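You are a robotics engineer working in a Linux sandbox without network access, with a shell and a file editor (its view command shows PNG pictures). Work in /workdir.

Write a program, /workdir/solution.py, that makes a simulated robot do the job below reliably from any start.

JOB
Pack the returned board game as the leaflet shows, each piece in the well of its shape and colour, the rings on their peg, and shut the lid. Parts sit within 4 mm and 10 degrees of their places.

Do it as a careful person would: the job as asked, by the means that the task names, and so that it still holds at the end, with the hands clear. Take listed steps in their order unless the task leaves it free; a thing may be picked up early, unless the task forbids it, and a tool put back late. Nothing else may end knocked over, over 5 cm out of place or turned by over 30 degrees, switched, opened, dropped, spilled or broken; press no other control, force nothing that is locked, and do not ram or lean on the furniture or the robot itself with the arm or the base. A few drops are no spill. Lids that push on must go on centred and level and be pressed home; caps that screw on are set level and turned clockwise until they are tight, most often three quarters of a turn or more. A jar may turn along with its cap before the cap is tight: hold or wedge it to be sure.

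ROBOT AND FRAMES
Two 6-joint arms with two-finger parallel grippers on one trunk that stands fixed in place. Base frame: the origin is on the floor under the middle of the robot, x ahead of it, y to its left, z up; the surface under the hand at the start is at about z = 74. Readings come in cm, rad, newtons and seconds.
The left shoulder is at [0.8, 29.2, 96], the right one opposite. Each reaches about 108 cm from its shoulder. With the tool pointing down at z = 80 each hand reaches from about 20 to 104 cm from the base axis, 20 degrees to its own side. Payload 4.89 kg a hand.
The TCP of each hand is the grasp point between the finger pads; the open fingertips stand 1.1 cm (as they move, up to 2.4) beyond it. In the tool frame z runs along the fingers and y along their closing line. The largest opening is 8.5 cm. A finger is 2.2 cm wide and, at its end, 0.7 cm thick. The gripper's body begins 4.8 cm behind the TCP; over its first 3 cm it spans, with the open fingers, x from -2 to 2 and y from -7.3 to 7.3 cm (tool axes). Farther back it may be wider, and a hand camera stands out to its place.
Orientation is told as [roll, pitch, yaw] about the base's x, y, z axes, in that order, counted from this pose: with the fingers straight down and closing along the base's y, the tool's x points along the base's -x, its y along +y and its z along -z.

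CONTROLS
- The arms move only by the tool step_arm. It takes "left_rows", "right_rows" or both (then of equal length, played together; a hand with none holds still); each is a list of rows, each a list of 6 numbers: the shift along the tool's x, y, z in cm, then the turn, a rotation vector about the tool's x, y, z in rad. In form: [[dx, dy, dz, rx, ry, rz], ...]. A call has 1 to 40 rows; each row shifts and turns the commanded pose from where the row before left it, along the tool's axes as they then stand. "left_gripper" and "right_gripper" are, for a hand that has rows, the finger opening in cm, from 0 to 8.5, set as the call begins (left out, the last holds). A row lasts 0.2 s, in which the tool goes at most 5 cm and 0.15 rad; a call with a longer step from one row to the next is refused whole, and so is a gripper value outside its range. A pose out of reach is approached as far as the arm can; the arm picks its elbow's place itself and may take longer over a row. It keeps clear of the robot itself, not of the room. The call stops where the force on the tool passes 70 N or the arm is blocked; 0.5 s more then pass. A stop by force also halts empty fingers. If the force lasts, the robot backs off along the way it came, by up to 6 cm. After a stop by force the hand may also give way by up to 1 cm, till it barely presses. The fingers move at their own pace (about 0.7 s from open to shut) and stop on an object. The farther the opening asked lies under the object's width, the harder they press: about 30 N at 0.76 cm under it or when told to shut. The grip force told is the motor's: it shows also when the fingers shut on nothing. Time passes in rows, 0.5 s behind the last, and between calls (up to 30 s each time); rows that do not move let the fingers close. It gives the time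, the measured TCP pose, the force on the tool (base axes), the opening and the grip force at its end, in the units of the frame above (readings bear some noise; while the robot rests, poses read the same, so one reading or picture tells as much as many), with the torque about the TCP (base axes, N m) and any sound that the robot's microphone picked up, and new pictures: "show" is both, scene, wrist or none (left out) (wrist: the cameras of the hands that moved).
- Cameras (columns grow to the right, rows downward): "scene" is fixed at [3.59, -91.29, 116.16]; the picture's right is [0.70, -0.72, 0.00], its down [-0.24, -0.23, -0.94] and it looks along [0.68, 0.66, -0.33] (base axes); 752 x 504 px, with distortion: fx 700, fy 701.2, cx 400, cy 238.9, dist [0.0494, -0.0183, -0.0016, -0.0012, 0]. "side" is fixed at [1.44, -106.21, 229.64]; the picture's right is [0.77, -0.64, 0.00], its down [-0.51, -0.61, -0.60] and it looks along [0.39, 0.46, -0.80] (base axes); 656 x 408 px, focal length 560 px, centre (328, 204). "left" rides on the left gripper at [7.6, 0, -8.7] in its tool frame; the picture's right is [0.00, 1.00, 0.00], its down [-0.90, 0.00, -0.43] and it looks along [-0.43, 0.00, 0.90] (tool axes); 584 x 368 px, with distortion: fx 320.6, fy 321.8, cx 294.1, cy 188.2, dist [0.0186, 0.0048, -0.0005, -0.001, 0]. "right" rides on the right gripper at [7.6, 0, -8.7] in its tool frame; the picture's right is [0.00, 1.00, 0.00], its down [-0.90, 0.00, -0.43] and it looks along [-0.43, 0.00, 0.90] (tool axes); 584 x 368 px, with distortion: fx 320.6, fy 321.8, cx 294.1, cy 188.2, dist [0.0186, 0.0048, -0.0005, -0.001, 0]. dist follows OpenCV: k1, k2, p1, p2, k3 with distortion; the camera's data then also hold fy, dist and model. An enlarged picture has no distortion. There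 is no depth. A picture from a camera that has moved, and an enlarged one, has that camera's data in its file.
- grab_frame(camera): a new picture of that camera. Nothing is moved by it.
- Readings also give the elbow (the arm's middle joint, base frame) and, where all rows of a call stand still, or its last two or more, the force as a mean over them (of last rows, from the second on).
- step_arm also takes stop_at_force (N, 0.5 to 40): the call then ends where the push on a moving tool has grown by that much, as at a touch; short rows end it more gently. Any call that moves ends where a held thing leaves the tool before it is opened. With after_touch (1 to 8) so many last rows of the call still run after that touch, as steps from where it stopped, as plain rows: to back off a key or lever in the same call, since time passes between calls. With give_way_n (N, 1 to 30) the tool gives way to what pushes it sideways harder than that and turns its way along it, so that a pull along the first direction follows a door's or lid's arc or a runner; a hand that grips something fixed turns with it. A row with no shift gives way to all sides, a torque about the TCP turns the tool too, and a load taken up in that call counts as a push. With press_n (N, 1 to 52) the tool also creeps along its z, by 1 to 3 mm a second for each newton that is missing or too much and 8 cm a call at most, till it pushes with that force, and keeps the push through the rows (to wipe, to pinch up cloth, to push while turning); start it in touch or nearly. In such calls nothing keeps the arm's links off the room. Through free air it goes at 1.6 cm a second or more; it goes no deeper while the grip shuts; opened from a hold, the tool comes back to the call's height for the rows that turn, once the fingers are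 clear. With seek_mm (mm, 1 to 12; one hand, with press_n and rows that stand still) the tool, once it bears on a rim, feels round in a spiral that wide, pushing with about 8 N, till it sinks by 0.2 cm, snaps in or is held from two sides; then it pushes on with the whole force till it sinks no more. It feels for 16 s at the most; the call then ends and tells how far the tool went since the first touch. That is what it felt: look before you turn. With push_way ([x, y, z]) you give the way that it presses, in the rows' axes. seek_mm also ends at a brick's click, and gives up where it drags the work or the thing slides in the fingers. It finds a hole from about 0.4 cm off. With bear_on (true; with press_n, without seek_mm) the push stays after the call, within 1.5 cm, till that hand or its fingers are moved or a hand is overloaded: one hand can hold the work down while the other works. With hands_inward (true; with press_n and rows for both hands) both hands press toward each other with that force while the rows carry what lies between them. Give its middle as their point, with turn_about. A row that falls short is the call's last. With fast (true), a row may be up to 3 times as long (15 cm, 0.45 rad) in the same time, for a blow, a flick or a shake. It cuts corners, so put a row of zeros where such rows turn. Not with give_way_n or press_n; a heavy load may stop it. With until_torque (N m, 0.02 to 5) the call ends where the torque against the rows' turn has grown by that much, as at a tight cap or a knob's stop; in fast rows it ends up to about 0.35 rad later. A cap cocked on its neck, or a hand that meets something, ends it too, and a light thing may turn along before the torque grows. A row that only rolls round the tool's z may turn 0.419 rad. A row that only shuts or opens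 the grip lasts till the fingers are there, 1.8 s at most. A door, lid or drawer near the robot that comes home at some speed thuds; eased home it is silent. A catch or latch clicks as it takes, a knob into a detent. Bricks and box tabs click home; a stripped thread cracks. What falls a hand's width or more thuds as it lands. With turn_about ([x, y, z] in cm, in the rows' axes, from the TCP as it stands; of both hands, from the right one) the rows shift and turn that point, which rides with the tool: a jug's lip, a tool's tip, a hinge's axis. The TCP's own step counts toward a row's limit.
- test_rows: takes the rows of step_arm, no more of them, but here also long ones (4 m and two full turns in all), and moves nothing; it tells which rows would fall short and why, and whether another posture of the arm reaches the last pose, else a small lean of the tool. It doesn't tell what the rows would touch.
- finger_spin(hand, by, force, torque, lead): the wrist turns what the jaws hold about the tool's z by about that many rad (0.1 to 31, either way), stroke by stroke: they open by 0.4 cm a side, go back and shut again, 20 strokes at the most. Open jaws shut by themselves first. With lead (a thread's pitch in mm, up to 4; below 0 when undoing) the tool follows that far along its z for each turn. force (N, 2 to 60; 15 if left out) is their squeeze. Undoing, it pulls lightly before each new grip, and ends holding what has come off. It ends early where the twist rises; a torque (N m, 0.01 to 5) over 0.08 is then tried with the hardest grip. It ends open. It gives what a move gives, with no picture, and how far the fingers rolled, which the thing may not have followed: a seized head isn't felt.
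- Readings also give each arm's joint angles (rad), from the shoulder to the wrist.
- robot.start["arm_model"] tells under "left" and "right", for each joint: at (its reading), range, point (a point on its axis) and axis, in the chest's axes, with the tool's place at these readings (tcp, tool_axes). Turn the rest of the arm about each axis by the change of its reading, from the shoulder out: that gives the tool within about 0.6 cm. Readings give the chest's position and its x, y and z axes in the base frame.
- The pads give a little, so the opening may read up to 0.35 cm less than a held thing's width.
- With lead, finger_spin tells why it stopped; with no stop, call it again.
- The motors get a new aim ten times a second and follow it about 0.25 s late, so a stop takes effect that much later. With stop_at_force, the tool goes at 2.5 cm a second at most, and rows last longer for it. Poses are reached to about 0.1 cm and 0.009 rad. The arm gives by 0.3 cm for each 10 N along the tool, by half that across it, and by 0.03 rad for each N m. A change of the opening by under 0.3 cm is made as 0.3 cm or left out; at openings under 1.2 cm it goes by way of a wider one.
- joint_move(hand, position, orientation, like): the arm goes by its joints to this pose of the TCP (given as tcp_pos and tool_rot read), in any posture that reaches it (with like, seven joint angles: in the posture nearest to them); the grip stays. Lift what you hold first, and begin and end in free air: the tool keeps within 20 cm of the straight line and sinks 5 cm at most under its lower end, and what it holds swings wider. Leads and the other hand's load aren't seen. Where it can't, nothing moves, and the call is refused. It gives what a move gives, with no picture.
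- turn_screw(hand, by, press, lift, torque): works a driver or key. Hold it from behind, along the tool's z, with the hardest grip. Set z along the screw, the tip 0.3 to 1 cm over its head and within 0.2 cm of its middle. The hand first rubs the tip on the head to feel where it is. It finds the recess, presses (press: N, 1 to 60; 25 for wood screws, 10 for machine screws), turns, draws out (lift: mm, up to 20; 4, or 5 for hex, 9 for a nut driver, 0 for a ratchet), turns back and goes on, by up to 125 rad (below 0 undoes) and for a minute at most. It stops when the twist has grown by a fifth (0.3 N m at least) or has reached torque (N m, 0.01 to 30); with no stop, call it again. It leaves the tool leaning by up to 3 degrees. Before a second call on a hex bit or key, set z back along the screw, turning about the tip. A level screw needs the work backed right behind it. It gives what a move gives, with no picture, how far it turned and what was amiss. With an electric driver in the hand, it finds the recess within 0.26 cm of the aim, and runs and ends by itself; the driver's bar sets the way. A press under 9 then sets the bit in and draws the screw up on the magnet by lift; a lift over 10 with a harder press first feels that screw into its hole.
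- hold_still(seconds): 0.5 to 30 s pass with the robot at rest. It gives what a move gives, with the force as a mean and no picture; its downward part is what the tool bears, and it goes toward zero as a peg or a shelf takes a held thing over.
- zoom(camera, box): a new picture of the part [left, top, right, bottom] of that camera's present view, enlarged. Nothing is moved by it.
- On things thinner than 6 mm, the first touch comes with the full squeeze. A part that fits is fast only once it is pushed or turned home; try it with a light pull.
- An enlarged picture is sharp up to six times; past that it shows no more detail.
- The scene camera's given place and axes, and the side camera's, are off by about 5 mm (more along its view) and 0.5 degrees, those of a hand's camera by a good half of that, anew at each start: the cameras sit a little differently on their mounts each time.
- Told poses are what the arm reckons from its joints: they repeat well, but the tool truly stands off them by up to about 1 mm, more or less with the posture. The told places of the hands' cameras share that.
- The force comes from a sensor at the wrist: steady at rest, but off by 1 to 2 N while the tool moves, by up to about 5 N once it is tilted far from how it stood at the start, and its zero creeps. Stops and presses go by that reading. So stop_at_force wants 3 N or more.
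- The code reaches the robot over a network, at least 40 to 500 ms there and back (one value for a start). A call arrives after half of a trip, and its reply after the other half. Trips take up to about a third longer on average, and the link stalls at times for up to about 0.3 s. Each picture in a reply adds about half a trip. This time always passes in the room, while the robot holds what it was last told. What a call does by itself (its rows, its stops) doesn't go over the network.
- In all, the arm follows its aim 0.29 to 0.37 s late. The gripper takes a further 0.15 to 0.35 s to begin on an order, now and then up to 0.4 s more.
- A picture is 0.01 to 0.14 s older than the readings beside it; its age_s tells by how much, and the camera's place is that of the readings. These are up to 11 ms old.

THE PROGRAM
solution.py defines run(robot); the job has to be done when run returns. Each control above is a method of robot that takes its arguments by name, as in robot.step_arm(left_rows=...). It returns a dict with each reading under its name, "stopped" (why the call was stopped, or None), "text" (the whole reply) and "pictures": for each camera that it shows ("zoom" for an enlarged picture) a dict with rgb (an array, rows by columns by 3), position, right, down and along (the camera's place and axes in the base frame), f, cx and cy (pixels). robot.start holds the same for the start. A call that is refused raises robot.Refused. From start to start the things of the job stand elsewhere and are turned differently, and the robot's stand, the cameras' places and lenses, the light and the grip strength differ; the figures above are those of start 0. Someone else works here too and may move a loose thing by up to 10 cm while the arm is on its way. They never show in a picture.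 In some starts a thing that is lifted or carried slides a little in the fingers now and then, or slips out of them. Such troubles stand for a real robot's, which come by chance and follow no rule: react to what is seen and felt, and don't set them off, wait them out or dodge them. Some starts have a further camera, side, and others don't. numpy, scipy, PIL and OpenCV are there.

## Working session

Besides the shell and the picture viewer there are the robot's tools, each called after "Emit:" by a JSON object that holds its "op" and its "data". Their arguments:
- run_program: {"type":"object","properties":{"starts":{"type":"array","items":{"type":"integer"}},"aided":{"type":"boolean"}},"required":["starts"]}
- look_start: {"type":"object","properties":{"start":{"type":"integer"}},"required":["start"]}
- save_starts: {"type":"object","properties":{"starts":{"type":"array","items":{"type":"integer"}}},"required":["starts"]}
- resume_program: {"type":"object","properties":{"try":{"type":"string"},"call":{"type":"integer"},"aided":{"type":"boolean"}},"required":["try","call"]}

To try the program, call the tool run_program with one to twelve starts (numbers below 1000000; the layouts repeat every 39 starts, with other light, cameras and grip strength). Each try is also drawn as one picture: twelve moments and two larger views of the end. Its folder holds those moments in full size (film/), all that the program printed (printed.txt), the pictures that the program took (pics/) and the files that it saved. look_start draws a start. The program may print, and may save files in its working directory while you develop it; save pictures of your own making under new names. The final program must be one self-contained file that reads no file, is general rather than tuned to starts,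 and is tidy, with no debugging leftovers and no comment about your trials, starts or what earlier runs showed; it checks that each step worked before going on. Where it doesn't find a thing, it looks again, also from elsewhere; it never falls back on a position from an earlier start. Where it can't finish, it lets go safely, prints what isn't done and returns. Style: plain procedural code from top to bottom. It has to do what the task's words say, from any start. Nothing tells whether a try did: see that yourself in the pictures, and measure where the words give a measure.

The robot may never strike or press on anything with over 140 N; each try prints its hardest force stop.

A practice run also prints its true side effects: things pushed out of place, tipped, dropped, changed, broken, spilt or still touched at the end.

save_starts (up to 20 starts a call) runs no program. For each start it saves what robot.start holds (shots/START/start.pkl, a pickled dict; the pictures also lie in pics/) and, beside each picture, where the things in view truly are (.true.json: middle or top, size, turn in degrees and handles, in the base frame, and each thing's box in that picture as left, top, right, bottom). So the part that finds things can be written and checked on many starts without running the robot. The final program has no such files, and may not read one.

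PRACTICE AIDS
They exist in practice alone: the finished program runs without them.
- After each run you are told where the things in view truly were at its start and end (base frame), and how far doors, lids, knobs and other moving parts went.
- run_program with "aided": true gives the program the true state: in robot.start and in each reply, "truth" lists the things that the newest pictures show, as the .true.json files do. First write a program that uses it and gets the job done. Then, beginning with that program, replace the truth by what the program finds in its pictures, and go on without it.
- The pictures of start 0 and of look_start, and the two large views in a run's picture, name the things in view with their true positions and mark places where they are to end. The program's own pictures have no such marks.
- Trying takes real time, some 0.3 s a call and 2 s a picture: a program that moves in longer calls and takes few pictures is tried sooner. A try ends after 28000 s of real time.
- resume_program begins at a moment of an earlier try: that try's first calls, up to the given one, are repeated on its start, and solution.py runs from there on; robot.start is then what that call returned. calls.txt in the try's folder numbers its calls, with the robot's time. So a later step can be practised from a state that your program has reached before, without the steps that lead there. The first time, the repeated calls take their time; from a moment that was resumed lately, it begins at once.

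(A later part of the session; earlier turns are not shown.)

```bash
cd /workdir && cat src/p4a.py
```

```text
# ---------------------------------------------------------------- pictures

# The range of hue, and the least purity where the colour is light and where it is dark.
HUES = {"red": (-25, 12, 0.3, 0.35), "orange": (12, 37, 0.36, 0.55), "yellow": (37, 68, 0.39, 0.62),
        "green": (85, 151, 0.22, 0.25), "teal": (149, 203, 0.22, 0.25), "blue": (203, 243, 0.3, 0.3),
        "purple": (248, 310, 0.22, 0.22)}


def view_of(picture, hand):
    """A picture of a hand's camera, with the parts of the robot that may hide things in it."""
    told = pose(picture["position"])
    told[:3, :3] = Rotation.from_matrix(np.transpose([picture[axis] for axis in ("right", "down", "along")])).as_matrix()
    screens = [placed(body, tool(hand)) for body in gripper(opening_of(hand))[0]]
    return {"hand": hand, "lens": picture, "told": told, "size": np.array(picture["rgb"].shape[1::-1]),
            "rgb": cv2.GaussianBlur(picture["rgb"].astype(np.float32), (0, 0), 0.8),
            "screens": screens + arm_bodies(other(hand), tool(other(hand)), WIDEST)[1:]}


def camera(view):
    return view["told"] @ state["mount"][view["hand"]]


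def pixels(view, points):
    """Where points that are given in the camera's frame show in the picture."""
    lens = view["lens"]
    k1, k2, p1, p2, k3 = lens.get("dist", [0] * 5)
    depth = np.maximum(points[..., 2], 0.1)
    x, y = points[..., 0] / depth, points[..., 1] / depth
    r = np.minimum(x * x + y * y, 3)
    gain = 1 + k1 * r + k2 * r ** 2 + k3 * r ** 3
    return np.stack([lens["cx"] + lens["f"] * (x * gain + 2 * p1 * x * y + p2 * (r + 2 * x * x)),
                     lens["cy"] + lens.get("fy", lens["f"]) * (y * gain + 2 * p2 * x * y + p1 * (r + 2 * y * y))], -1)


def project(view, points):
    return pixels(view, apply(inv(camera(view)), points))


def ground(view, spot, level):
    """The point at this height that a pixel shows."""
    lens = view["lens"]
    ray = np.array([0.0, 0.0, 1.0])
    for _ in range(4):
        ray[:2] += (spot - pixels(view, ray)) / lens["f"]
    eye, ray = camera(view)[:3, 3], camera(view)[:3, :3] @ ray
    return eye + ray * (level - eye[2]) / min(ray[2], -0.05)


def in_sight(view, points, bodies=(), border=4):
    spots, eye = project(view, points), camera(view)[:3, 3]
    seen = ((spots > border) & (spots < view["size"] - border)).all(1)
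    seen[seen] = ~hidden(eye, points[seen], view["screens"], 0.12) & ~hidden(eye, points[seen], bodies)
    return seen


def sample(image, spots):
    spots = np.float32(spots)
    return cv2.remap(image, spots[..., 0], spots[..., 1], cv2.INTER_LINEAR, borderMode=cv2.BORDER_REPLICATE)


def table_tint(views):
    """The colour that this camera gives to a grey as light as the table, which is beige."""
    points = grid(np.arange(58, 100), np.arange(-55, 50), [TABLE])
    rgb = np.vstack([sample(view["rgb"], project(view, points[in_sight(view, points)])[None])[0] for view in views])
    return np.median(rgb[rgb[:, 1] > np.percentile(rgb[:, 1], 45)], 0) / np.float32([1, 0.975, 0.83])


def colours(view):
    """A mask of the picture for each colour."""
    if "masks" not in view:
        rgb = view["rgb"] / state["tint"][view["hand"]]
        hue, purity, light = cv2.split(cv2.cvtColor(rgb, cv2.COLOR_RGB2HSV))
        masks = {name: ((hue - low) % 360 < high - low) & (purity > np.where(light > 0.8, pale, dark)) & (light > 0.08)
                 for name, (low, high, pale, dark) in HUES.items()}
        masks["table"] = (abs(hue - 52) < 25) & (purity > 0.1) & (purity < 0.47 - 0.13 * light) & (light > 0.12)
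        masks["lit table"] = masks["table"] & (light > 0.72)
        light = light * (cv2.blur(np.float32(masks["table"]), (61, 61)) + 0.01) / (
            cv2.blur(light * masks["table"], (61, 61)) + 0.01)
        masks["pale"] = (purity < 0.11) & (light > 0.7)
        masks["white"] = (purity < 0.13) & (light > 1.14)
        masks["black"] = (light < 0.78) & (purity < 0.25) & (0.92 * rgb[..., :2].max(2) < rgb[..., 2] + 0.005)
        view["masks"] = masks
    return view["masks"]


def edge_offsets(view, spots, normals, reach, signs):
    """How far along the normals the nearest strong edges lie, and how strong they are.

    A sign other than zero tells on which side the edge is lighter.
    """
    steps = np.arange(-reach - 1, reach + 1.01, 0.5)
    lines = spots[:, None] + steps[:, None] * normals[:, None]
    profile = sum(sample(view["rgb"], lines + aside * normals[:, None, ::-1] * [-1, 1]) for aside in (-1.5, 0, 1.5)) / 3
    change, steps = profile[:, 2:] - profile[:, :-2], steps[2:-2]
    slope = np.where(signs[:, None] == 0, norm(change, axis=2), (change.sum(2) * signs[:, None] / 1.73).clip(0))
    before, here, after = slope[:, :-2], slope[:, 1:-1], slope[:, 2:]
    merit = np.where((here >= before) & (here > after), here * np.exp(-(steps / reach) ** 2), 0)
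    best = np.arange(len(spots)), merit.argmax(1)
    shift = 0.25 * (before - after)[best] / np.minimum((before - 2 * here + after)[best], -1e-6)
    return steps[best[1]] + shift.clip(-0.5, 0.5), np.where(merit[best] > 0, here[best], 0)


def refine(views, T, marks, spread, reaches, axes=None, mount_spread=(0,) * 6):
    """Fit a body's pose to the edges in the views, and with mount_spread the camera's seat too.

    marks(view, pose) gives the visible edge points in the body's frame: point, way, sign and weight.
    The spreads tell how far the pose may be off along and about the axes; each reach is one round of search.
    Returns the pose, the seat's change and the share of the points that lie on an edge.
    """
    axes = T if axes is None else axes
    spread = np.r_[spread, mount_spread]
    free = np.flatnonzero(spread)
    x = np.zeros(12)

    def guess(x):
        return axes @ pose(x[:3], x[3:6]) @ inv(axes) @ T, pose(x[6:9], x[9:])

    def misfit(x):
        body, seat = guess(x)
        return np.concatenate([((pixels(view, apply(inv(camera(view) @ seat) @ body, points)) - spots) * normals).sum(1)
                               for view, points, spots, normals, _ in matches])

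    for reach in reaches:
        body, seat = guess(x)
        matches, count = [], 0
        for view in views:
            rows = marks(view, body)
            if len(rows) > 3:
                M = inv(camera(view) @ seat) @ body
                points = apply(M, rows[:, :3])
                spots = pixels(view, points)
                normals = unit(pixels(view, apply(M, rows[:, :3] + 0.01 * rows[:, 3:6])) - spots) @ [[0, 1], [-1, 0]]
                width = max(2, round(reach * view["lens"]["f"] / np.median(points[:, 2])))
                offsets, strength = edge_offsets(view, spots, normals, width, rows[:, 6])
                good = strength > 3
                matches.append((view, rows[good, :3], (spots + offsets[:, None] * normals)[good], normals[good],
                                rows[good, 7] * (strength[good] / 12).clip(max=1)))
                count += rows[:, 7].sum()
        weights = np.concatenate([[]] + [match[4] for match in matches])
        if len(weights) < 8:
            return T, np.eye(4), 0.0
        errors = misfit(x)
        slopes = np.transpose([(misfit(x + 0.01 * spread * np.eye(12)[n]) - errors) / 0.01 for n in free])
        step = np.zeros(len(free))
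        for scale in np.geomspace(width, max(0.6, width / 6), 6):
            weighted = slopes.T * weights / (1 + ((errors + slopes @ step) / scale) ** 2)
            step = -np.linalg.solve(weighted @ slopes + np.eye(len(free)), weighted @ errors + x[free] / spread[free])
        x[free] += step * spread[free]
    return *guess(x), np.sqrt(weights.clip(max=1))[abs(misfit(x)) < 1].sum() / count


def case_lines():
    """The case's edges: point, way, sign, how steeply the side below must face the eye, and which side it is."""
    lines = [(line_of(INNER, WALL, 1.2), 1, 0.05, -1), (line_of(OUTER, WALL, 1.2), 0, -99, 1),
             (line_of(polygon(24, 1.75) + PEG, FLOOR, 1), -1, -99, 1)]
    for _, outline in WELLS:
        lines += [(line_of(outline, FLOOR, 0.5), -1, -0.1, -1), (line_of(grown(outline, 0.2), RIM, 0.5), 1, 0.15, -1),
                  (line_of(grown(outline, 0.445), RIM, 0.5), -1, 0.15, 1)]
    rows = np.vstack([np.c_[line, np.tile(more, (len(line), 1))] for line, *more in lines])
    return rows[rows[:, 1] < 11]


CASE_LINES = case_lines()


def case_marks(view, T):
    rows = CASE_LINES
    rays = apply(inv(T), camera(view)[:3, 3]) - rows[:, :3]
    facing = (np.cross(rows[:, 3:6], UP) * rays).sum(1) * rows[:, 8] / rays[:, 2]
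    sharp = view["lens"]["f"] / norm(rays, axis=1) > 13
    rows = rows[(facing > rows[:, 7]) & (sharp | (rows[:, 2] != RIM))]
    points = apply(T, rows[:, :3] + 0.03 * UP)
    seen = in_sight(view, points, case_bodies(WALLS + [POST]) + lid_bodies(), 10)
    seen &= ~hidden(camera(view)[:3, 3], points, [body_of(piece) for piece in state["pieces"]], 0.25)
    return np.c_[rows[:, :7], np.ones(len(rows))][seen]


def lid_marks(view, T):
    rows = edges_of(LID, 1.2)
    rays = apply(inv(T), camera(view)[:3, 3]) - rows[:, :3]
    seen = np.maximum((rows[:, 6:9] * rays).sum(1), (rows[:, 9:] * rays).sum(1)) > 0
    seen &= (rows[:, 1] < -2) & in_sight(view, apply(T, rows[:, :3]), state["scenery"])
    return np.c_[rows[:, :6], np.zeros(len(rows)), np.ones(len(rows))][seen]


def piece_marks(kind, bodies):
    """The marks of a kind of piece that stands among these bodies: its outline, its creases and its print."""
    form = SHAPES[kind]

    def marks(view, T):
        eye = apply(inv(T), camera(view)[:3, 3])
        points, ways, first, second = np.split(form["edges"], 4, 1)
        rays = unit(eye - points)
        a, b, bend = (first * rays).sum(1), (second * rays).sum(1), (first * second).sum(1)
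        outline = a * b < 0
        across = unit(np.cross(ways, rays))
        across *= np.sign((across * (first + second)).sum(1))[:, None]
        across = np.where(outline[:, None], across, unit(first + second))
        rounded = points + form["bevel"] * (across - (first + second) / (1 + bend)[:, None])
        seen = (outline | (a > 0.1) & (b > 0.1) & (bend < 0.7)) & ~hidden(eye, points, form["bodies"], -0.03)
        rows = np.c_[rounded, ways, 0 * a, np.where(outline, 1, 0.3)][seen]
        if len(form["lines"]) and unit(eye - form["middle"])[2] > 0.6:
            rows = np.vstack([rows, np.c_[form["lines"], np.tile([0, 1], (len(form["lines"]), 1))]])
        return rows[in_sight(view, apply(T, rows[:, :3]), bodies)]

    return marks


def colour_maps(views, level, names, bodies=()):
    """A grid of points at this height, half a cm apart, and for each colour the share of views that show it there."""
    xs, ys = np.meshgrid(np.arange(34, 140, 0.5), np.arange(-95, 80, 0.5))
    cells = np.stack([xs, ys, np.full(xs.shape, level)], -1)
    votes = {name: np.zeros(xs.shape, np.float32) for name in names}
    looks = np.full(xs.shape, 0.1, np.float32)
    for view in views:
        seen = in_sight(view, cells.reshape(-1, 3), bodies).reshape(xs.shape)
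        spots = project(view, cells)
        looks += seen
        for name in votes:
            votes[name] += seen * sample(np.float32(colours(view)[name]), spots)
    return cells, {name: votes[name] / looks for name in votes}


def find_top(views):
    """The space above the table's top."""
    cells, shares = colour_maps(views, TABLE, ["lit table"], lid_bodies())
    mask = cv2.morphologyEx(np.uint8(shares["lit table"] > 0.6), cv2.MORPH_OPEN, np.ones((9, 9)))
    _, labels, parts, _ = cv2.connectedComponentsWithStats(mask)
    outline = np.vstack([cells[(labels > 0) & (parts[labels, cv2.CC_STAT_AREA] > 1600), :2],
                         apply(state["case"], prism(OUTER, 0))[:, :2]])
    (front, right), (_, left) = outline.min(0), outline.max(0)
    return solid(prism(rectangle(70, left - right) + [front + 35, (left + right) / 2], 0, 200))


def find_print(views, level, patches, window, yaws, bodies=()):
    """How well, and where on the table, a flat pattern of coloured patches matches the views."""
    cells, shares = colour_maps(views, level, {name for name, _ in patches}, bodies)
    half = int(2 * norm(window, axis=1).max()) + 1

    def drawn(outlines, yaw):
        canvas = np.zeros((2 * half + 1,) * 2, np.float32)
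        for outline in outlines:
            corners = 2 * outline @ pose(turn=yaw * UP)[:2, :2].T + half
            cv2.fillConvexPoly(canvas, np.int32(16 * corners), 1, cv2.LINE_8, 4)
        return canvas

    results = []
    for yaw in yaws:
        match = 0
        for name in shares:
            inside = drawn([outline for colour, outline in patches if colour == name], yaw)
            rest = drawn([window], yaw) * (1 - inside)
            kernel = inside / inside.sum() - rest / rest.sum()
            match = match + cv2.filter2D(shares[name], -1, kernel, borderType=cv2.BORDER_CONSTANT)
        best = cells.reshape(-1, 3)[match.argmax()]
        results.append((match.max() / len(shares), pose((*best[:2], TABLE), yaw * UP)))
    return max(results, key=lambda result: result[0])


ON_TABLE = (1, 1, 0, 0, 0, 0.3)


def find_case(views):
    """Find the case by its wells' colours. Tells how well they match."""
    patches = [(colour, outline) for colour, outline in WELLS if colour not in ("white", "black")]
    match, state["case"] = find_print(views, TABLE + 1, patches, INNER, np.radians(np.arange(0, 360, 4)))
    state["case"] = refine(views, state["case"], case_marks, ON_TABLE, (1.2, 0.8, 0.5, 0.3))[0]
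    return match


def measure_lid(views, angles):
    """The angle at which the lid's edges fit the views best, and the share of them that fit."""
    fits = [refine(views, lid_pose(angle), lid_marks, (0, 0, 0, 0.1, 0, 0), (1.5, 0.7, 0.4)) for angle in angles]
    T, _, support = max(fits, key=lambda fit: fit[2])
    return -turn_of(inv(lid_pose(0)) @ T)[0], support


def find_scenery(views):
    """The leaflet by its white foot, and the stack of boxes by the print on top."""
    foot = [("pale", rectangle(2.5, 42) + [1.25, 0])]
    top = [("teal", rectangle(20, 6) + [0, 10.3]), ("teal", rectangle(20, 4) - [0, 11.3]),
           ("green", rectangle(18.4, 6.4) - [0, 5.8])]
    found = []
    for body, level, patches, window in ((LEAFLET, 0, foot, rectangle(6.5, 52) - [0.75, 0]),
                                         (STACK, 10, top, rectangle(26, 33))):
        match, T = find_print(views, TABLE + level, patches, window, np.radians(np.arange(-30, 31, 2)),
                              lid_bodies() + case_bodies(WALLS + TRAY[:1]))
        if match > 0.35:
            found.append(placed(body, T))
    return found


def calibrate(hand, views):
    """Find how this hand's camera truly sits, from its views of the case."""
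    case, seat, support = refine(views, state["case"], case_marks, ON_TABLE, (0.8, 0.5, 0.3, 0.2, 0.15),
                                 mount_spread=(0.1, 0.1, 0.1, 0.002, 0.002, 0.002))
    if support > 0.4:
        state["case"], state["mount"][hand] = case, state["mount"][hand] @ seat
    return support


def rest_poses(kind, fallen):
    """The ways in which a piece can lie on a level surface, round the origin."""
    form = SHAPES[kind]
    poses = []
    for roll in (0, *form["tumbles"]) if fallen else (0,):
        T, ways = pose(turn=(np.radians(roll), 0, 0)), 1 if roll % 180 else form["ways"]
        T = shifted(T, -apply(T, form["middle"]) * [1, 1, 0] - UP * apply(T, form["whole"]["corners"])[:, 2].min())
        poses += [pose(turn=yaw * UP) @ T for yaw in np.arange(0, 2 * np.pi / ways - 0.01, np.pi / 12)]
    return poses


def outline_of(view, corners):
    return cv2.convexHull(np.float32(project(view, corners)))


def overlap(a, b):
    shared = cv2.intersectConvexConvex(a, b)[0]
    return shared / max(cv2.contourArea(a) + cv2.contourArea(b) - shared, 1)


def match_blob(view, blob, kind, levels, fallen):
    """The pose in which this kind of piece explains a patch of colour best, and how well."""
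    form = SHAPES[kind]
    moments = cv2.moments(blob)
    centre = np.array([moments["m10"], moments["m01"]]) / moments["m00"]
    trials = []
    for level, T, coloured in itertools.product(levels, rest_poses(kind, fallen), form["coloured"]):
        height = apply(T, coloured).mean(0)[2]
        start = ground(view, centre, level + height)
        T = shifted(T, start - UP * height)
        own = cv2.moments(outline_of(view, apply(T, coloured)))
        if not 0.5 < moments["m00"] / max(own["m00"], 1) < 1.8:
            continue
        T = shifted(T, start - ground(view, np.array([own["m10"], own["m01"]]) / own["m00"], level + height))
        trials.append((overlap(blob, outline_of(view, apply(T, coloured))), T, coloured))
    best = 0, None
    for fit, T, coloured in sorted(trials, key=lambda trial: -trial[0])[:4 if form["ways"] < 4 or fallen else 2]:
        if fit > 0.55:
            T, _, support = refine([view], T, piece_marks(kind, lid_bodies() + case_bodies(WALLS)),
                                   (0.3, 0.3, 0, 0, 0, 0.15), (0.5, 0.3, 0.2), pose(apply(T, form["middle"])))
            best = max(best, (support * overlap(blob, outline_of(view, apply(T, coloured))), T), key=lambda pair: pair[0])
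    return best


def sightings(view, colour, fallen=False):
    """The loose pieces of this colour that the view shows."""
    eye = camera(view)[:3, 3]
    mask = np.uint8(colours(view)[colour])
    covers = view["screens"][:4] + (case_bodies(WALLS) + lid_bodies() if colour in ("orange", "black") else [])
    for body in covers:
        if apply(inv(camera(view)), body["corners"])[:, 2].min() > 0.5:
            corners = np.int32(outline_of(view, body["corners"]).clip(-9999, 9999))
            cv2.fillConvexPoly(mask, corners, 0)
            cv2.polylines(mask, [corners], True, 0, 3)
    gap = int(0.8 * view["lens"]["f"] / (eye[2] - TABLE)) | 1
    mask = cv2.morphologyEx(mask, cv2.MORPH_OPEN, np.ones((2, 2)))
    mask = cv2.morphologyEx(mask, cv2.MORPH_CLOSE, cv2.getStructuringElement(cv2.MORPH_ELLIPSE, (gap, gap)))
    found = []
    for contour in cv2.findContours(mask, cv2.RETR_EXTERNAL, cv2.CHAIN_APPROX_SIMPLE)[0]:
        blob = np.float32(cv2.convexHull(contour))
        spot = ground(view, blob[:, 0].mean(0), TABLE + 1)
        scale = view["lens"]["f"] / norm(spot - eye)
        if (scale < 4 or not 1.5 < cv2.contourArea(blob) / scale ** 2 < 45
                or hidden(eye, spot[None], state["scenery"] + lid_bodies(), -1.5)[0]
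                or (abs(apply(inv(state["case"]), spot)[:2]) < OUTER[2]).all()):
            continue
        around = blob[:, 0] + unit(blob[:, 0] - blob[:, 0].mean(0)) * 0.7 * scale
        if sample(np.float32(colours(view)["table"]), around[None]).mean() < 0.4:
            continue
        kinds = sorted({place["kind"] for place in PLACES if place["colour"] == colour})
        (score, T), kind = max(((match_blob(view, blob, kind, [TABLE], fallen), kind) for kind in kinds),
                               key=lambda pair: pair[0][0])
        if score > 0.38:
            found.append({"kind": kind, "colour": colour, "pose": T, "score": score, "place": None, "scale": scale})
    return found
```

```bash
cd /workdir && cat src/p5.py src/p6.py
```

```text
# ---------------------------------------------------------------- planning

ROOMY, SNUG = 1.2, 0.5
PAD = grid(np.linspace(-1.1, 1.1, 23), [0], np.linspace(-3.7, 0, 38))


def upright(T):
    return T[2, 2] > 0.9


def foot(piece, T):
    """The height of the piece's lowest point in this pose."""
    return apply(T, SHAPES[piece["kind"]]["whole"]["corners"])[:, 2].min()


def grasps(piece):
    """The ways to take a piece: the tool's pose in the piece's frame, the width, and a cost."""
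    T, form = piece["pose"], SHAPES[piece["kind"]]
    found = []
    for (bearing, width, point, depth, cost), flip in itertools.product(form["pinches"], (0, 180)):
        y = (T @ pose(turn=np.radians(bearing + flip) * UP))[:3, 0]
        if abs(y[2]) > 0.4:
            continue
        point = apply(T, point)
        if not upright(T):
            depth = point[2] - foot(piece, T) - 0.3
        for pitch in np.radians(np.arange(-64, 65, 8)):
            R = frame(y, Rotation.from_rotvec(y * pitch).apply(unit(y * y[2] - UP)), (0, 0, 0))
            pad = apply(R, PAD)
            low = pad[:, 2].min()
            bite = np.r_[pad[pad[:, 2] < low + 1.3 * depth, :2].mean(0), low + depth]
            found.append((inv(T) @ shifted(R, point - bite - tip(width) * R[:3, 2]), width, cost + 3 * pitch ** 2))
    return found


def stroke_costs(hand, tools, openings, lifts, bodies):
    """The cost of coming straight down to each tool pose from the end of its lift; infinite where it can't be done."""
    costs = np.zeros(len(tools))
    for opening in np.unique(openings):
        chosen = np.flatnonzero(openings == opening)
        _, first, same = np.unique(tools[chosen].round(2) + 0.0, axis=0, return_index=True, return_inverse=True)
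        poses, ways = tools[chosen[first]], lifts[chosen[first]]
        gaps = np.where(clearance(hand, poses, opening, bodies) > 0.05, 2.0, -1.0)
        for share, wanted in ((0.09, 0), (1, 0.35), (0.33, 0.1), (0.66, 0.1)):
            live = gaps > 0.1
            between = poses[live]
            between[:, :3, 3] += share * ways[live]
            gaps[live] = gaps[live].clip(max=clearance(hand, between, opening, bodies) - wanted)
        sight = unit(poses[:, :3, :3] @ [-7.6, 0, 11])
        cost = 4 * (0.6 - gaps).clip(0) + 0.3 * (3 - links(hand, poses)[1]).clip(0) + 6 * (sight[:, 2] + 0.62).clip(0)
        costs[chosen] = np.where(gaps > 0.1, cost, np.inf)[same.ravel()]
    return costs


def free_hands():
    return [hand for hand in HANDS if hand not in state["lid holders"]]


def picks(piece):
    """The ways in which the free hands can take the piece up: straight up, else back along the leaning tool."""
    options = grasps(piece)
    found = []
    for hand in free_hands() if options else ():
        tools = piece["pose"] @ np.array([grasp for grasp, _, _ in options])
        openings = np.array([width + ROOMY for _, width, _ in options]).round(1)
        rise, bodies = CARRY - foot(piece, piece["pose"]), obstacles(hand)
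        costs, lifts = np.full(len(tools), np.inf), np.zeros((len(tools), 3))
        for slant in (0, 1):
            left = costs == np.inf
            lifts[left] = rise * (UP - slant * tools[left, :3, 2] * [1.5, 1.5, 0])
            costs[left] = slant + stroke_costs(hand, tools[left], openings[left], lifts[left], bodies)
        costs += 0.008 * span(stances_of(hand, tool(hand)[None]), stances_of(hand, tools))
        found += [{"hand": hand, "grasp": grasp, "width": width, "lift": lift, "cost": cost + own}
                  for cost, lift, (grasp, width, own) in zip(costs, lifts, options) if cost < np.inf]
    return found


def raised(piece, T):
    return shifted(T, UP * (CARRY - foot(piece, T)))


def transfer(piece, options, goals):
    """The best of the picks with which the piece can be carried to one of the goal poses; None if none can."""
    plans = []
    for hand in HANDS:
        pairs = [{**option, "goal": goal} for option in options if option["hand"] == hand for goal in goals]
        if pairs:
            starts = np.array([piece["pose"] @ pair["grasp"] for pair in pairs])
            ends = np.array([pair["goal"] @ pair["grasp"] for pair in pairs])
            openings = np.array([pair["width"] + SNUG for pair in pairs]).round(1)
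            lifts = np.tile(UP * (CARRY - goals[0][2, 3]), (len(pairs), 1))
            costs = stroke_costs(hand, ends, openings, lifts, obstacles(hand, piece))
            costs += 0.015 * span(stances_of(hand, starts), stances_of(hand, ends))
            plans += [{**pair, "cost": pair["cost"] + cost} for cost, pair in zip(costs, pairs) if cost < np.inf]
    plans.sort(key=lambda plan: plan["cost"])
    for plan in plans[:1] + plans[4:20:10]:
        hand, grasp = plan["hand"], plan["grasp"]
        start, end = shifted(piece["pose"], plan["lift"]) @ grasp, raised(piece, plan["goal"]) @ grasp
        load = apply(inv(grasp), SHAPES[piece["kind"]]["whole"]["corners"])
        plan["way"] = route(hand, start, end, round(plan["width"], 1), obstacles(hand, piece), load)
        if plan["way"]:
            return plan
    return None


def seats(place):
    """The poses in which a piece sits in this place."""
    ways = SHAPES[place["kind"]]["ways"]
    return [state["case"] @ place["pose"] @ pose(turn=2 * np.pi * n / ways * UP) for n in range(ways)]


def free_spots(piece):
    """Places on the table with room round them, the handiest first."""
    spots = state["cells"][~state["unseen"] & (outside(state["top"], state["cells"]) < -5)] - UP
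    shadows = [solid(prism(body["corners"][:, :2], TABLE - 9, TABLE + 9))
               for body in things(piece) + case_bodies(TRAY[:1]) + [placed(LID_BODIES[0], lid_pose(state["open"]))]]
    room = np.min([outside(body, spots) for body in shadows], 0)
    reach = np.max([norm(spots[:, :2] - [6, 42 * side(hand)], axis=1) for hand in HANDS], 0)
    costs = 4 * (7 - room).clip(0) + 0.2 * norm(spots - piece["pose"][:3, 3], axis=1) + 0.6 * (reach - 82).clip(0)
    chosen = []
    for spot in spots[np.argsort(costs)][room[np.argsort(costs)] > 4]:
        if all(norm(spot - taken) > 7 for taken in chosen):
            chosen.append(spot)
    return chosen[:14]


def supposing(changes, question):
    """The answer to a question about a scene that is changed so."""
    real = dict(state)
    state.update(changes)
    answer = question()
    state.update(real)
    return answer


def relay(piece, options, place):
    """A transfer to a free spot on the table, from where the piece can be taken on to its place."""
    for spot in free_spots(piece) if options else ():
        plan = transfer(piece, options, [pose(spot, yaw * UP) for yaw in np.arange(12) * np.pi / 6])
        if plan:
            moved = {**piece, "pose": plan["goal"]}
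            pieces = [moved if known is piece else known for known in state["pieces"]]
            if supposing({"pieces": pieces, "lid": state["open"], "lid holders": {}},
                         lambda: transfer(moved, picks(moved), seats(place))):
                return plan
    return None


# ---------------------------------------------------------------- keeping track of things

def picture(hand):
    play_rows(hand, [tool(hand)], show="wrist")
    return view_of(state["reading"]["pictures"][hand], hand)


def middle_of(piece):
    return apply(piece["pose"], SHAPES[piece["kind"]]["middle"])


def loose(place=None):
    """The known pieces that lie about, or those of them that belong in this place."""
    return [piece for piece in state["pieces"] if piece["place"] is None and "grasp" not in piece
            and (place is None or (piece["kind"], piece["colour"]) == (place["kind"], place["colour"]))]


def filled(place):
    return any(piece["place"] is place for piece in state["pieces"])


def places_for(piece):
    return [place for place in PLACES if not filled(place) and (piece["kind"], piece["colour"]) == (place["kind"], place["colour"])]


def forget(piece, radius=14):
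    """The piece is no longer where it was: the table round there has to be looked over again."""
    state["pieces"] = [kept for kept in state["pieces"] if kept is not piece]
    piece["score"] = 0
    state["last seen"][piece["colour"]] = middle_of(piece)
    state["unseen"] |= norm((state["cells"] - middle_of(piece))[:, :2], axis=1) < radius


def aligned(kind, T, like):
    """Of the poses that look the same as T, the one nearest to like."""
    ways = SHAPES[kind]["ways"]
    turn = inv(T) @ like
    yaw = np.arctan2(turn[1, 0] - turn[0, 1], turn[0, 0] + turn[1, 1])
    return T @ pose(turn=(yaw - (wrap(yaw, 2 * np.pi / ways) if ways < 24 else 0)) * UP)


def plain(view, points):
    """At which of these points the view would show a piece whole and large enough."""
    eye = camera(view)[:3, 3]
    seen = (norm(points - eye, axis=1) < 54) & (unit(eye - points)[:, 2] > 0.45)
    seen[seen] = in_sight(view, points[seen], border=22) if seen.any() else False
    for bodies, slack in ((view["screens"], 0.4), (lid_bodies() + state["scenery"], 1.3), (case_bodies(WALLS), 0.5)):
        seen[seen] = ~hidden(eye, points[seen], bodies, slack)
    return seen


def coloured_share(view, piece):
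    """How much of the spot where the piece should show has its colour."""
    corners = apply(piece["pose"], SHAPES[piece["kind"]]["coloured"][-1])
    points = (corners + corners.mean(0)) / 2
    return sample(np.float32(colours(view)[piece["colour"]]), project(view, points)[None]).mean()


def notice(view):
    """Bring what is known of the loose pieces up to date."""
    wanted = {place["colour"] for place in PLACES if not filled(place)}
    fresh = []
    for new in sorted((piece for colour in wanted for piece in sightings(view, colour, colour in state["dropped"])),
                      key=lambda piece: -piece["score"]):
        near = [old for old in state["pieces"] if norm(middle_of(old) - middle_of(new)) < 2.4]
        if any(old is piece for old in near for piece in fresh) or any("grasp" in old for old in near):
            continue
        if not near:
            state["pieces"].append(new)
        elif new["score"] * new["scale"] > 0.6 * near[0]["score"] * near[0]["scale"]:
            near[0].update(new, pose=aligned(new["kind"], new["pose"], near[0]["pose"]))
        fresh.append(near[0] if near else new)
    for piece in loose():
        if (not any(piece is seen for seen in fresh) and plain(view, middle_of(piece)[None])[0]
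                and not hidden(camera(view)[:3, 3], middle_of(piece)[None], things(piece), 0.5)[0]
                and coloured_share(view, piece) < 0.25):
            forget(piece)
    state["unseen"] &= ~plain(view, state["cells"])
    return fresh


def move_case(T):
    for piece in state["pieces"]:
        if piece["place"]:
            piece["pose"] = T @ inv(state["case"]) @ piece["pose"]
    state["case"] = T


def follow_case(view):
    """Fit the case to the view, and seek it anew if it has been moved. Tells whether the view shows it."""
    if len(case_marks(view, state["case"])) < 45:
        return False
    T, _, support = refine([view], state["case"], case_marks, (0.3, 0.3, 0, 0, 0, 0.01), (0.5, 0.3, 0.2, 0.12))
    print("   case", len(case_marks(view, T)), round(support, 2), (T - state["case"])[:2, 3].round(2))  # DEV
    if support > 0.55:
        move_case(T)
    return support > 0.55


def imagined(hand, T):
    """The view that this hand's camera would have from this tool pose, with open fingers."""
    lens = state["robot"].start["pictures"][hand]
    return {"hand": hand, "lens": lens, "told": T @ EYE, "size": np.array(lens["rgb"].shape[1::-1]),
            "screens": [placed(body, T) for body in gripper(WIDEST)[0]]}


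def vantages(aim, points, distances=(28, 38, 48)):
    """Hands and tool poses from which the aim is in plain view; first those that also show most of the points."""
    leans = np.linspace(-0.8, 0.8, 5)
    turned = tools_at(grid([0], [0], [0], leans, leans, np.arange(8) * np.pi / 4))
    tools = np.concatenate([turned] * len(distances))
    tools[:, :3, 3] = aim - np.concatenate([turned[:, :3, :3] @ (EYE[:3, 3] + far * EYE[:3, 2]) for far in distances])
    found = []
    for hand in free_hands():
        ways = span(stances_of(hand, tool(hand)[None]), stances_of(hand, tools))
        clear = (clearance(hand, tools, WIDEST, obstacles(hand)) > 1.2) & (tools[:, 2, 3] > CARRY + 3)
        for T, way in zip(tools[clear], ways[clear]):
            seen = plain(imagined(hand, T), np.vstack([aim, points]))
            if seen[0]:
                found.append((seen.mean() * unit(apply(T, EYE[:3, 3]) - aim)[2] / (way + 150), hand, T))
    return [(hand, T) for _, hand, T in sorted(found, key=lambda entry: -entry[0])]


def view_from(choices):
    """A picture from one of these vantages, or None."""
    for hand, T in choices[:15:5]:
        if go(hand, T, WIDEST):
            return picture(hand)
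    return None


def search(place):
    """Look over the parts of the table that haven't been seen, till a piece for this place shows."""
    cells = state["cells"]
    solids = state["scenery"] + case_bodies([solid(prism(OUTER, 0, WALL))])
    open_table = np.min([outside(body, cells) for body in solids], 0) > 1
    start = state["last seen"].get(place["colour"], apply(state["case"], (0, 18, 0)))
    tried = np.zeros(len(cells), bool)
    for _ in range(14):
        points = cells[state["unseen"] & open_table & ~tried]
        if loose(place) or not len(points):
            break
        points = points[np.argsort(norm(points - start, axis=1))][:150]
        view = view_from(vantages(points[0], points))
        print("   search", place["kind"], points[0], len(points), view and view["hand"])  # DEV
        tried |= norm(cells - points[0], axis=1) < 4.5
        if view:
            notice(view)
    return bool(loose(place))


def survey():
    """Look the table over with both hands' cameras. Tells whether the case was found."""
    for hand in HANDS:
        glide(hand, shifted(tool(hand), UP * (112 - tool(hand)[2, 3])))
    glide("right", shifted(home("right"), 6 * UP))
    views = []
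    for hand in HANDS:
        s = side(hand)
        for stance in ([62, 4 * s, 112, 0, 0.1, 0], [84, 46 * s, 112, 0.1 * s, 0, -0.9 * s],
                       [66, 40 * s, 112, 0, -0.12, 0], [60, 38 * s, 112, 0, 0.1, 0]):
            glide(hand, tools_at(stance)[0])
            views.append(picture(hand))
        state["tint"][hand] = table_tint(views[-4:])
        glide(hand, home(hand))
    if find_case(views) < 0.35:
        return False
    for hand in HANDS:
        calibrate(hand, [view for view in views if view["hand"] == hand])
    state["lid"] = state["open"] = measure_lid(views, np.radians(np.arange(90, 131, 8)))[0]
    state["scenery"], state["top"] = find_scenery(views), find_top(views)
    cells = grid(np.arange(40, 135, 2), np.arange(-90, 90, 2), [TABLE + 1])
    state["cells"] = cells[outside(state["top"], cells) < -1]
    state["unseen"] = np.ones(len(state["cells"]), bool)
    for hand in HANDS:
        own = [view for view in views if view["hand"] == hand]
        aim = apply(state["case"], (0, -2, 1))
        choices = [choice for choice in vantages(aim, apply(state["case"], prism(INNER, 1)), (24,)) if choice[0] == hand]
        for _ in range(3):
            view = view_from(choices)
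            if view:
                own.append(view)
                choices = [choice for choice in choices if apart(choice[1], tool(hand))[1] > 1.1]
        support = calibrate(hand, own)
        print("calibrated", hand, len(own), round(support, 2), state["mount"][hand][:3, 3].round(2))  # DEV
    for view in views:
        notice(view)
    return True
```

```bash
cd /workdir && cat src/p7.py src/p8.py src/p9.py dev.py build.sh
```

```text
# ---------------------------------------------------------------- handling the pieces

def holding(hand):
    return state["reading"][hand + "_gripper_force"] > 6 and opening_of(hand) > 0.6


def feel(hand, goal, step, force=5):
    """Go straight to the goal in short rows, till the tool touches something. Tells whether the way was free."""
    a, b = stances_of(hand, np.array([tool(hand), goal]))
    return play_rows(hand, tools_at(np.linspace(a, b, int(span(a, b) / step) + 2)[1:]), stop_at_force=force)


def release(hand, opening):
    """Open the fingers, and rise to the height for carrying."""
    piece, state["load"][hand] = state["load"][hand], None
    del piece["grasp"]
    set_fingers(hand, opening)
    glide(hand, shifted(tool(hand), UP * max(0, CARRY - foot(piece, piece["pose"]))), 2)


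def lose(hand):
    """The load has left the fingers: let it come to rest, and look where it went."""
    piece = state["load"][hand]
    print(f"The {piece['colour']} {piece['kind']} slipped out of the fingers.")
    print("   at", piece["pose"][:3, 3].round(1), apply(inv(state["case"]), piece["pose"][:3, 3]).round(1), state["reading"]["time_s"])  # DEV
    state["dropped"].add(piece["colour"])
    release(hand, opening_of(hand) + SNUG)
    forget(piece)
    state["reading"] = state["robot"].hold_still(seconds=4)
    notice(picture(hand))


def take(piece, plan):
    """Have a close look at the piece, and take it up if the plan still suits. Tells whether it was gripped."""
    hand, grasp, width, planned = plan["hand"], plan["grasp"], plan["width"], piece["pose"]
    kind, opening = piece["kind"], round(width + ROOMY, 1)
    if not go(hand, shifted(planned, plan["lift"]) @ grasp, opening):
        print("   no way", state["reading"]["stopped"])  # DEV
        return False
    view = picture(hand)
    if not any(piece is seen for seen in notice(view)) and piece["score"]:
        piece["pose"], _, support = refine([view], planned, piece_marks(kind, lid_bodies() + things(piece)),
                                           (0.4, 0.4, 0, 0, 0, 0.2), (0.7, 0.4, 0.2), pose(middle_of(piece)))
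        print("   unseen", round(support, 2))  # DEV
        if support < 0.5:
            forget(piece)
    shift, turn = apart(planned, piece["pose"])
    print("   take", hand, planned[:2, 3].round(1), round(piece["score"], 2), round(shift, 2), round(turn, 2), round(np.degrees(np.arccos(min(1, -tool(hand)[2, 2])))))  # DEV
    if (not piece["score"] or piece["kind"] != kind or shift > 1 or turn > 0.25
            or clearance(hand, (piece["pose"] @ grasp)[None], opening, obstacles(hand))[0] < 0):
        return False
    above = shifted(piece["pose"], plan["lift"]) @ grasp
    glide(hand, above)
    if feel(hand, piece["pose"] @ grasp, 0.5):
        set_fingers(hand, width - 0.6)
    if not holding(hand) or abs(opening_of(hand) - width) > 0.35:
        print("   bad grip", str(state["reading"]["stopped"])[:30], state["reading"][hand + "_opening"], state["reading"][hand + "_gripper_force"])  # DEV
        set_fingers(hand, opening)
        glide(hand, above)
        return False
    piece["grasp"], state["load"][hand] = inv(piece["pose"]) @ tool(hand), piece
    glide(hand, above, 2)
    return True


def inspect_load(hand):
    """See how the load sits in the fingers, and where the case is."""
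    piece, view = state["load"][hand], picture(hand)
    marks, centred = piece_marks(piece["kind"], lid_bodies()), inv(piece["grasp"])
    centred[1, 3] = 0
    best, _, support = refine([view], tool(hand) @ centred, marks, (0.2, 0.06, 0.02, 0, 0.005, 0.01),
                              (0.25, 0.15, 0.1), tool(hand))
    first = support  # DEV
    for sag, x, pitch in grid((0.3, 0.7, 0, 1.1, -0.4), (0, -0.4, 0.4), (0, -0.2, 0.2)) if support < 0.7 else ():
        start = shifted(tool(hand), -sag * UP) @ pose((x, 0, 0), (0, pitch, 0)) @ centred
        T, _, share = refine([view], start, marks, (0.2, 0.06, 0.15, 0, 0.06, 0.01), (0.25, 0.15, 0.1), tool(hand))
        if share > support + 0.08:
            best, support = T, share
    d = inv(tool(hand)) @ best @ inv(centred)  # DEV
    print("   load", round(first, 2), round(support, 2), d[:3, 3].round(2), turn_of(d).round(2))  # DEV
    if support > 0.4:
        piece["pose"], piece["grasp"] = best, inv(best) @ tool(hand)
    follow_case(view)


def insert(hand, goal):
    """Lower the load into its well or onto the peg. Tells whether it was felt to be home."""
    piece, seat = state["load"][hand], inv(state["case"]) @ goal
    entry = (PEG_TOP if piece["kind"] == "ring" else RIM) + 0.7 - seat[2, 3]

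    def over(height):
        return shifted(state["case"] @ seat, height * UP) @ piece["grasp"]

    def error():
        return (inv(state["case"] @ seat) @ piece["pose"])[:3, 3]

    feel(hand, over(entry), 0.5)
    for attempt in range(3):
        if holding(hand):
            inspect_load(hand)
            glide(hand, over(entry))
        if holding(hand):
            feel(hand, over(-0.5), 0.15, 4)
            print("   down", str(state["reading"]["stopped"])[:17], error().round(2))  # DEV
        if holding(hand) and attempt and error()[2] > 0.35:
            play_rows(hand, [tool(hand)] * 2, press_n=5, seek_mm=4, push_way=(-tool(hand)[2, :3]).tolist())
            print("   seek", state["reading"]["text"][:400], error().round(2))  # DEV
        if not holding(hand) or error()[2] < 0.35 and norm(error()[:2]) < 0.7:
            return holding(hand)
        glide(hand, shifted(tool(hand), (entry - error()[2]) * UP))
    glide(hand, raised(piece, piece["pose"]) @ piece["grasp"])
    return False


def seated(view, piece):
    """Whether the view shows the piece in its place."""
    T, _, support = refine([view], piece["pose"], piece_marks(piece["kind"], lid_bodies() + things(piece)),
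                           (0.15, 0.15, 0, 0, 0, 0.08), (0.3, 0.2, 0.15))
    print("   seated", round(support, 2), (inv(piece["pose"]) @ T)[:2, 3].round(2))  # DEV
    return support > 0.45 and apart(T, piece["pose"])[0] < 0.35


def deliver(plan, place):
    """Carry the load to the plan's goal, which is its place or a spot on the table, and set it down there."""
    hand = plan["hand"]
    piece = state["load"][hand]
    homeward = any(apart(seat, plan["goal"])[0] < 0.5 for seat in seats(place))
    for attempt in range(6):
        if holding(hand):
            go(hand, raised(piece, plan["goal"]) @ piece["grasp"])
        if not holding(hand):
            return lose(hand)
        inspect_load(hand)
        held = [{**plan, "grasp": piece["grasp"], "lift": 0 * UP, "cost": 0}]
        again = transfer(piece, held, seats(place) if homeward else [plan["goal"]]) if attempt != 3 else None
        homeward = homeward and again is not None
        plan = again or relay(piece, held, place) or plan
        above = raised(piece, plan["goal"]) @ piece["grasp"]
        if apart(above, tool(hand))[0] > 4 or apart(above, tool(hand))[1] > 0.4 or not glide(hand, above):
            continue
        if not homeward:
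            feel(hand, shifted(plan["goal"], UP) @ piece["grasp"], 0.5)
            feel(hand, shifted(plan["goal"], -0.8 * UP) @ piece["grasp"], 0.15, 4)
            print("   relayed", piece["pose"][:3, 3].round(1))  # DEV
            piece["pose"], piece["scale"] = plan["goal"], 1
            return release(hand, plan["width"] + SNUG)
        seat = inv(state["case"]) @ plan["goal"]
        if insert(hand, plan["goal"]):
            piece["place"], piece["pose"] = place, state["case"] @ seat
            release(hand, plan["width"] + SNUG)
            view = picture(hand)
            follow_case(view)
            seated(view, piece)
            return None
    print("STUCK")  # DEV
    feel(hand, shifted(tool(hand), (TABLE - foot(piece, piece["pose"])) * UP), 0.3, 4)
    release(hand, plan["width"] + SNUG)
    return forget(piece)


def best_plan(place):
    """A piece for this place, and the plan to put it there or else on a handier spot."""
    options = [(piece, picks(piece)) for piece in loose(place)]
    plans = [(piece, transfer(piece, ways, seats(place))) for piece, ways in options]
    if not any(plan for _, plan in plans):
        plans = [(piece, relay(piece, ways, place)) for piece, ways in options]
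    return min((pair for pair in plans if pair[1]), default=(None, None),
               key=lambda pair: pair[1]["cost"] - 10 * min(pair[0]["score"], 0.6))


# ---------------------------------------------------------------- the lid

CAGE, AJAR = 7.0, 0.2


def cage(hold, angle, depth=2.0):
    """The tool pose with an end of the lid loosely between the fingers, which reach so deep past its farther edge.

    A hold is the end, the distance from the hinge, the tool's lean and its swing, and the way round of the fingers.
    """
    end, along, lean, swing, flip = hold
    lid = lid_pose(angle)
    z = (state["case"] @ pose(turn=swing * UP))[:3, 0] * -end * np.sin(lean) - UP * np.cos(lean)
    inward = unit(z - lid[:3, 1] * (z @ lid[:3, 1]))
    y = -end * np.cross(inward, lid[:3, 1])
    sine, cosine = -inward @ lid[:3, 2], y @ lid[:3, 2]
    tips = apply(lid, (end * OUTER[2, 0], -along, LID_TOP * (sine < 0))) + depth * inward
    tips += y * np.copysign(LID_TOP + depth * abs(sine), sine) / cosine / 2
    return frame(flip * y, z, tips - tip(CAGE) * z)


def lid_holds():
    """The hands and holds that can lead the open lid down till it is ajar, the best first."""
    holds = grid((-1, 1), (19.5, 16, 12), (0.96, 0.8), (0, -0.35, 0.35, -0.7, 0.7), (-1, 1))
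    found = []
    for hand in HANDS:
        gaps = clearance(hand, np.array([cage(hold, state["open"], -3) for hold in holds]), CAGE, obstacles(hand))
        plays, yaws = [], []
        for angle in np.linspace(state["open"], AJAR, 10):
            tools = np.array([cage(hold, angle) for hold in holds])
            gaps = np.minimum(gaps, supposing({"lid": angle}, lambda: clearance(hand, tools, CAGE, obstacles(hand))))
            plays.append(links(hand, tools)[1])
            yaws.append(stances_of(hand, tools)[:, 5])
        costs = -0.3 * holds[:, 1] - 5 * holds[:, 2] + 2 * abs(holds[:, 3]) - 0.5 * np.min(plays, 0).clip(max=6)
        good = (gaps > 0.15) & (abs(np.diff(yaws, axis=0)).max(0) < 1)
        found += [(cost, hand, hold) for cost, hold in zip(costs[good], holds[good])]
    return [(hand, hold) for _, hand, hold in sorted(found, key=lambda entry: entry[0])]


def swing_lid(hand, hold, start, end):
    shares = (1 - np.cos(np.linspace(0, np.pi, 39))) / 2
    return play_rows(hand, [cage(hold, start + (end - start) * share) for share in shares[1:]], stop_at_force=18)


def lower_lid(hand, hold):
    """Take the open lid between the fingers and lead it down till it is ajar. Tells whether it is seen to be so."""
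    if not (go(hand, cage(hold, state["lid"], -3), CAGE) and feel(hand, cage(hold, state["lid"]), 0.5, 8)):
        return False
    swing_lid(hand, hold, state["lid"], AJAR)
    view = picture(hand)
    print("   ajar", measure_lid([view], [AJAR - 0.04]), follow_case(view))  # DEV
    state["lid"], state["lid holders"] = AJAR, {hand: tool(hand)}
    return True


def raise_lid(hand, hold):
    """Lead the lid back till the lower finger has pushed it open, and let go of it."""
    angles = state["open"] + np.arange(0, 0.4, 0.01)
    edge = apply(lid_pose(state["open"] - 0.02), (hold[0] * OUTER[2, 0], -hold[1], 0))
    slack = [hold[4] * apply(inv(cage(hold, angle)), edge)[1] + CAGE / 2 for angle in angles]
    go(other(hand), home(other(hand)))
    swing_lid(hand, hold, AJAR, angles[np.argmin(np.abs(slack))])
    glide(hand, tool(hand) @ pose(-6 * UP))
    state["lid"], state["lid holders"] = state["open"] - 0.02, {}
    angle, support = measure_lid([picture(hand)], state["open"] - np.array([0, 0.1, 0.2]))
    print("   raised", np.degrees(angle), support)  # DEV
    if support > 0.4:
        state["lid"] = angle


def clear_behind(place):
    """One hand holds the lid low, while the other brings out what the open lid hides or bars."""
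    behind = state["cells"][state["unseen"] & (norm(state["cells"] - apply(state["case"], (0, 19, 1)), axis=1) < 24)
                            & (apply(inv(state["case"]), state["cells"])[:, 1] > 14)]
    stuck = [piece for piece in loose() if not picks(piece)]
    best = 0, None, None
    for hand, hold in {(hand, *hold[[0, 3, 4]]): (hand, hold) for hand, hold in lid_holds()[::-1]}.values():
        scene = {"lid": AJAR, "lid holders": {hand: cage(hold, AJAR)}}
        merit = sum(supposing(scene, lambda: min(len(picks(piece)), 30) ** 0.3) * (5 if piece["kind"] == place["kind"] else 1)
                    for piece in stuck)
        if not loose(place) and len(behind):
            merit += 5 * supposing(scene, lambda: min(len(vantages(behind.mean(0), behind)), 30) ** 0.3)
        best = max(best, (merit * (1 + hold[1] / 200), hand, hold), key=lambda entry: entry[0])
    _, hand, hold = best
    print("   behind", len(stuck), len(behind), best)  # DEV
    if not hand or not lower_lid(hand, hold):
        return False
    for _ in range(10):
        search(place)
        stuck = supposing({"lid": state["open"], "lid holders": {}}, lambda: [piece for piece in loose() if not picks(piece)])
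        plans = ((piece, wanted, relay(piece, picks(piece), wanted)) for piece in stuck for wanted in places_for(piece)[:1])
        piece, wanted, plan = next((entry for entry in plans if entry[2]), (None, None, None))
        if not plan:
            break
        if take(piece, plan):
            deliver(plan, wanted)
    raise_lid(hand, hold)
    return True


def ease_home(hand, hold):
    """Slide the lower fingertip down past the wall's edge, so that it bears the lid till the gap has closed."""
    end, along, _, _, flip = hold
    T = cage(hold, AJAR)
    ends = apply(inv(T) @ lid_pose(0), [(end * OUTER[2, 0], -along + aside, 0) for aside in (-5, 5)])
    edge = np.array([ends[0] + (ends[1] - ends[0]) * (x - ends[0, 0]) / (ends[1] - ends[0])[0] for x in (-1.1, 1.1)])
    _, y, z = edge[edge[:, 2].argmin()]
    last = T @ pose((0, y + flip * (CAGE / 2 - 0.6), z - tip(CAGE)))
    return (feel(hand, T @ pose((z - tip(CAGE)) * UP), 0.2, 12) and feel(hand, last, 0.1, 12)
            and glide(hand, last @ pose(-4 * UP)))


def lid_is_shut():
    """Touch the lid near its front edge, and tell by the height whether it is shut."""
    tools = tools_at([[*apply(state["case"], (x, y, WALL + LID_TOP + tip(0) + 2)), 0, 0, yaw]
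                      for y in (-8, -2) for x in (0, -11, 11) for yaw in (0, np.pi / 2)])
    choices = [(hand, T) for hand in HANDS for T in tools[clearance(hand, tools, 0, obstacles(hand)) > 1]]
    for hand, T in sorted(choices, key=lambda choice: apart(tool(choice[0]), home(choice[0]))[0] < 2)[:3]:
        if go(hand, shifted(T, 3 * UP), 0):
            feel(hand, shifted(T, -2.6 * UP), 0.2, 4)
            gap = tool(hand)[2, 3] - (T[2, 3] - 2)
            print("   gap", gap)  # DEV
            glide(hand, shifted(T, 6 * UP))
            return abs(gap) < 0.4
    return False


def shut_lid():
    for hand, hold in lid_holds()[:12:4]:
        print("   lid", hand, hold)  # DEV
        if lower_lid(hand, hold):
            state["lid"], state["lid holders"] = 0.0, {}
            print("   eased", ease_home(hand, hold))
            return lid_is_shut()
        print("LID failed", state["reading"]["stopped"])  # DEV
    return False


# ---------------------------------------------------------------- the job

def pack(place):
    print(place["colour"], place["kind"], state["reading"]["time_s"])  # DEV
    sessions = 0
    for _ in range(12):
        if filled(place):
            break
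        piece, plan = best_plan(place) if search(place) else (None, None)
        if plan:
            if take(piece, plan):
                deliver(plan, place)
        else:
            print("   no plan", [(piece["pose"][:2, 3].round(), round(piece["score"], 2)) for piece in loose(place)])  # DEV
            sessions += 1
            if sessions > 2 or not clear_behind(place):
                break


def run(robot):
    state.update(robot=robot, reading=robot.start, pieces=[], scenery=[], tint={}, dropped=set(), lid=np.radians(115),
                 mount={hand: np.eye(4) for hand in HANDS}, load=dict.fromkeys(HANDS))
    state.update({"lid holders": {}, "last seen": {}})
    survey()
    print(len(state["pieces"]), "pieces")  # DEV
    for place in PLACES:
        pack(place)
    for place in PLACES:
        if not filled(place):
            print(f"Not done: the {place['colour']} {place['kind']} is not in its place.")
    if not shut_lid():
        print("Not done: the lid is not shut.")
    for hand in HANDS:
        go(hand, home(hand))


# ---- development recorder
import pickle as _pickle, traceback as _tb, time as _time, builtins as _b
_run = run
_out = open("dev.txt", "w")
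def print(*a):
    text = " ".join(str(x) for x in a)
    _out.write(text + "\n"); _out.flush()
    if text[:1].isupper(): _b.print(text)
class _Recorder:
    def __init__(s, robot): s._r = robot; s.start = robot.start; s.Refused = robot.Refused; s.log = []; s.states = {}
    def __getattr__(s, name):
        f = getattr(s._r, name)
        def call(**k):
            r = f(**k); q = dict(r)
            if "heard" in r["text"]: _out.write(f"  <call {len(s.log)}: {[x for x in r['text'].splitlines() if 'heard' in x]}>\n")
            if r.get("stopped") and "as much as was asked" not in r["stopped"]: _out.write(f"  <call {len(s.log)}: {r['stopped'][:90]}>\n")
            if q.get("pictures"):
                q["pictures"] = {c: {a: (cv2.imencode(".png", b)[1] if a == "rgb" else b) for a, b in p.items()} for c, p in q["pictures"].items()}
                _out.write(f"  [picture at call {len(s.log)}, t {r.get('time_s')}]\n")
                s.states[len(s.log)] = _pickle.dumps({a: b for a, b in state.items() if a not in ("robot", "reading")})
            s.log.append((name, k, q)); return r
        return call
def run(robot):
    r = _Recorder(robot); t = _time.time()
    try: _run(r)
    except Exception: print("CRASH", _tb.format_exc()[-900:])
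    print("Took", round(_time.time() - t), "s real,", len(r.log), "calls")
    _pickle.dump((robot.start, r.log), open("log.pkl", "wb")); _pickle.dump(r.states, open("states.pkl", "wb"))
#!/bin/bash
# usage: build.sh [last part] ; joins the parts and the recorder
cd /workdir; cat src/p1.py src/p2.py src/p3.py "$@" dev.py > solution.py; python3 -m py_compile solution.py
```

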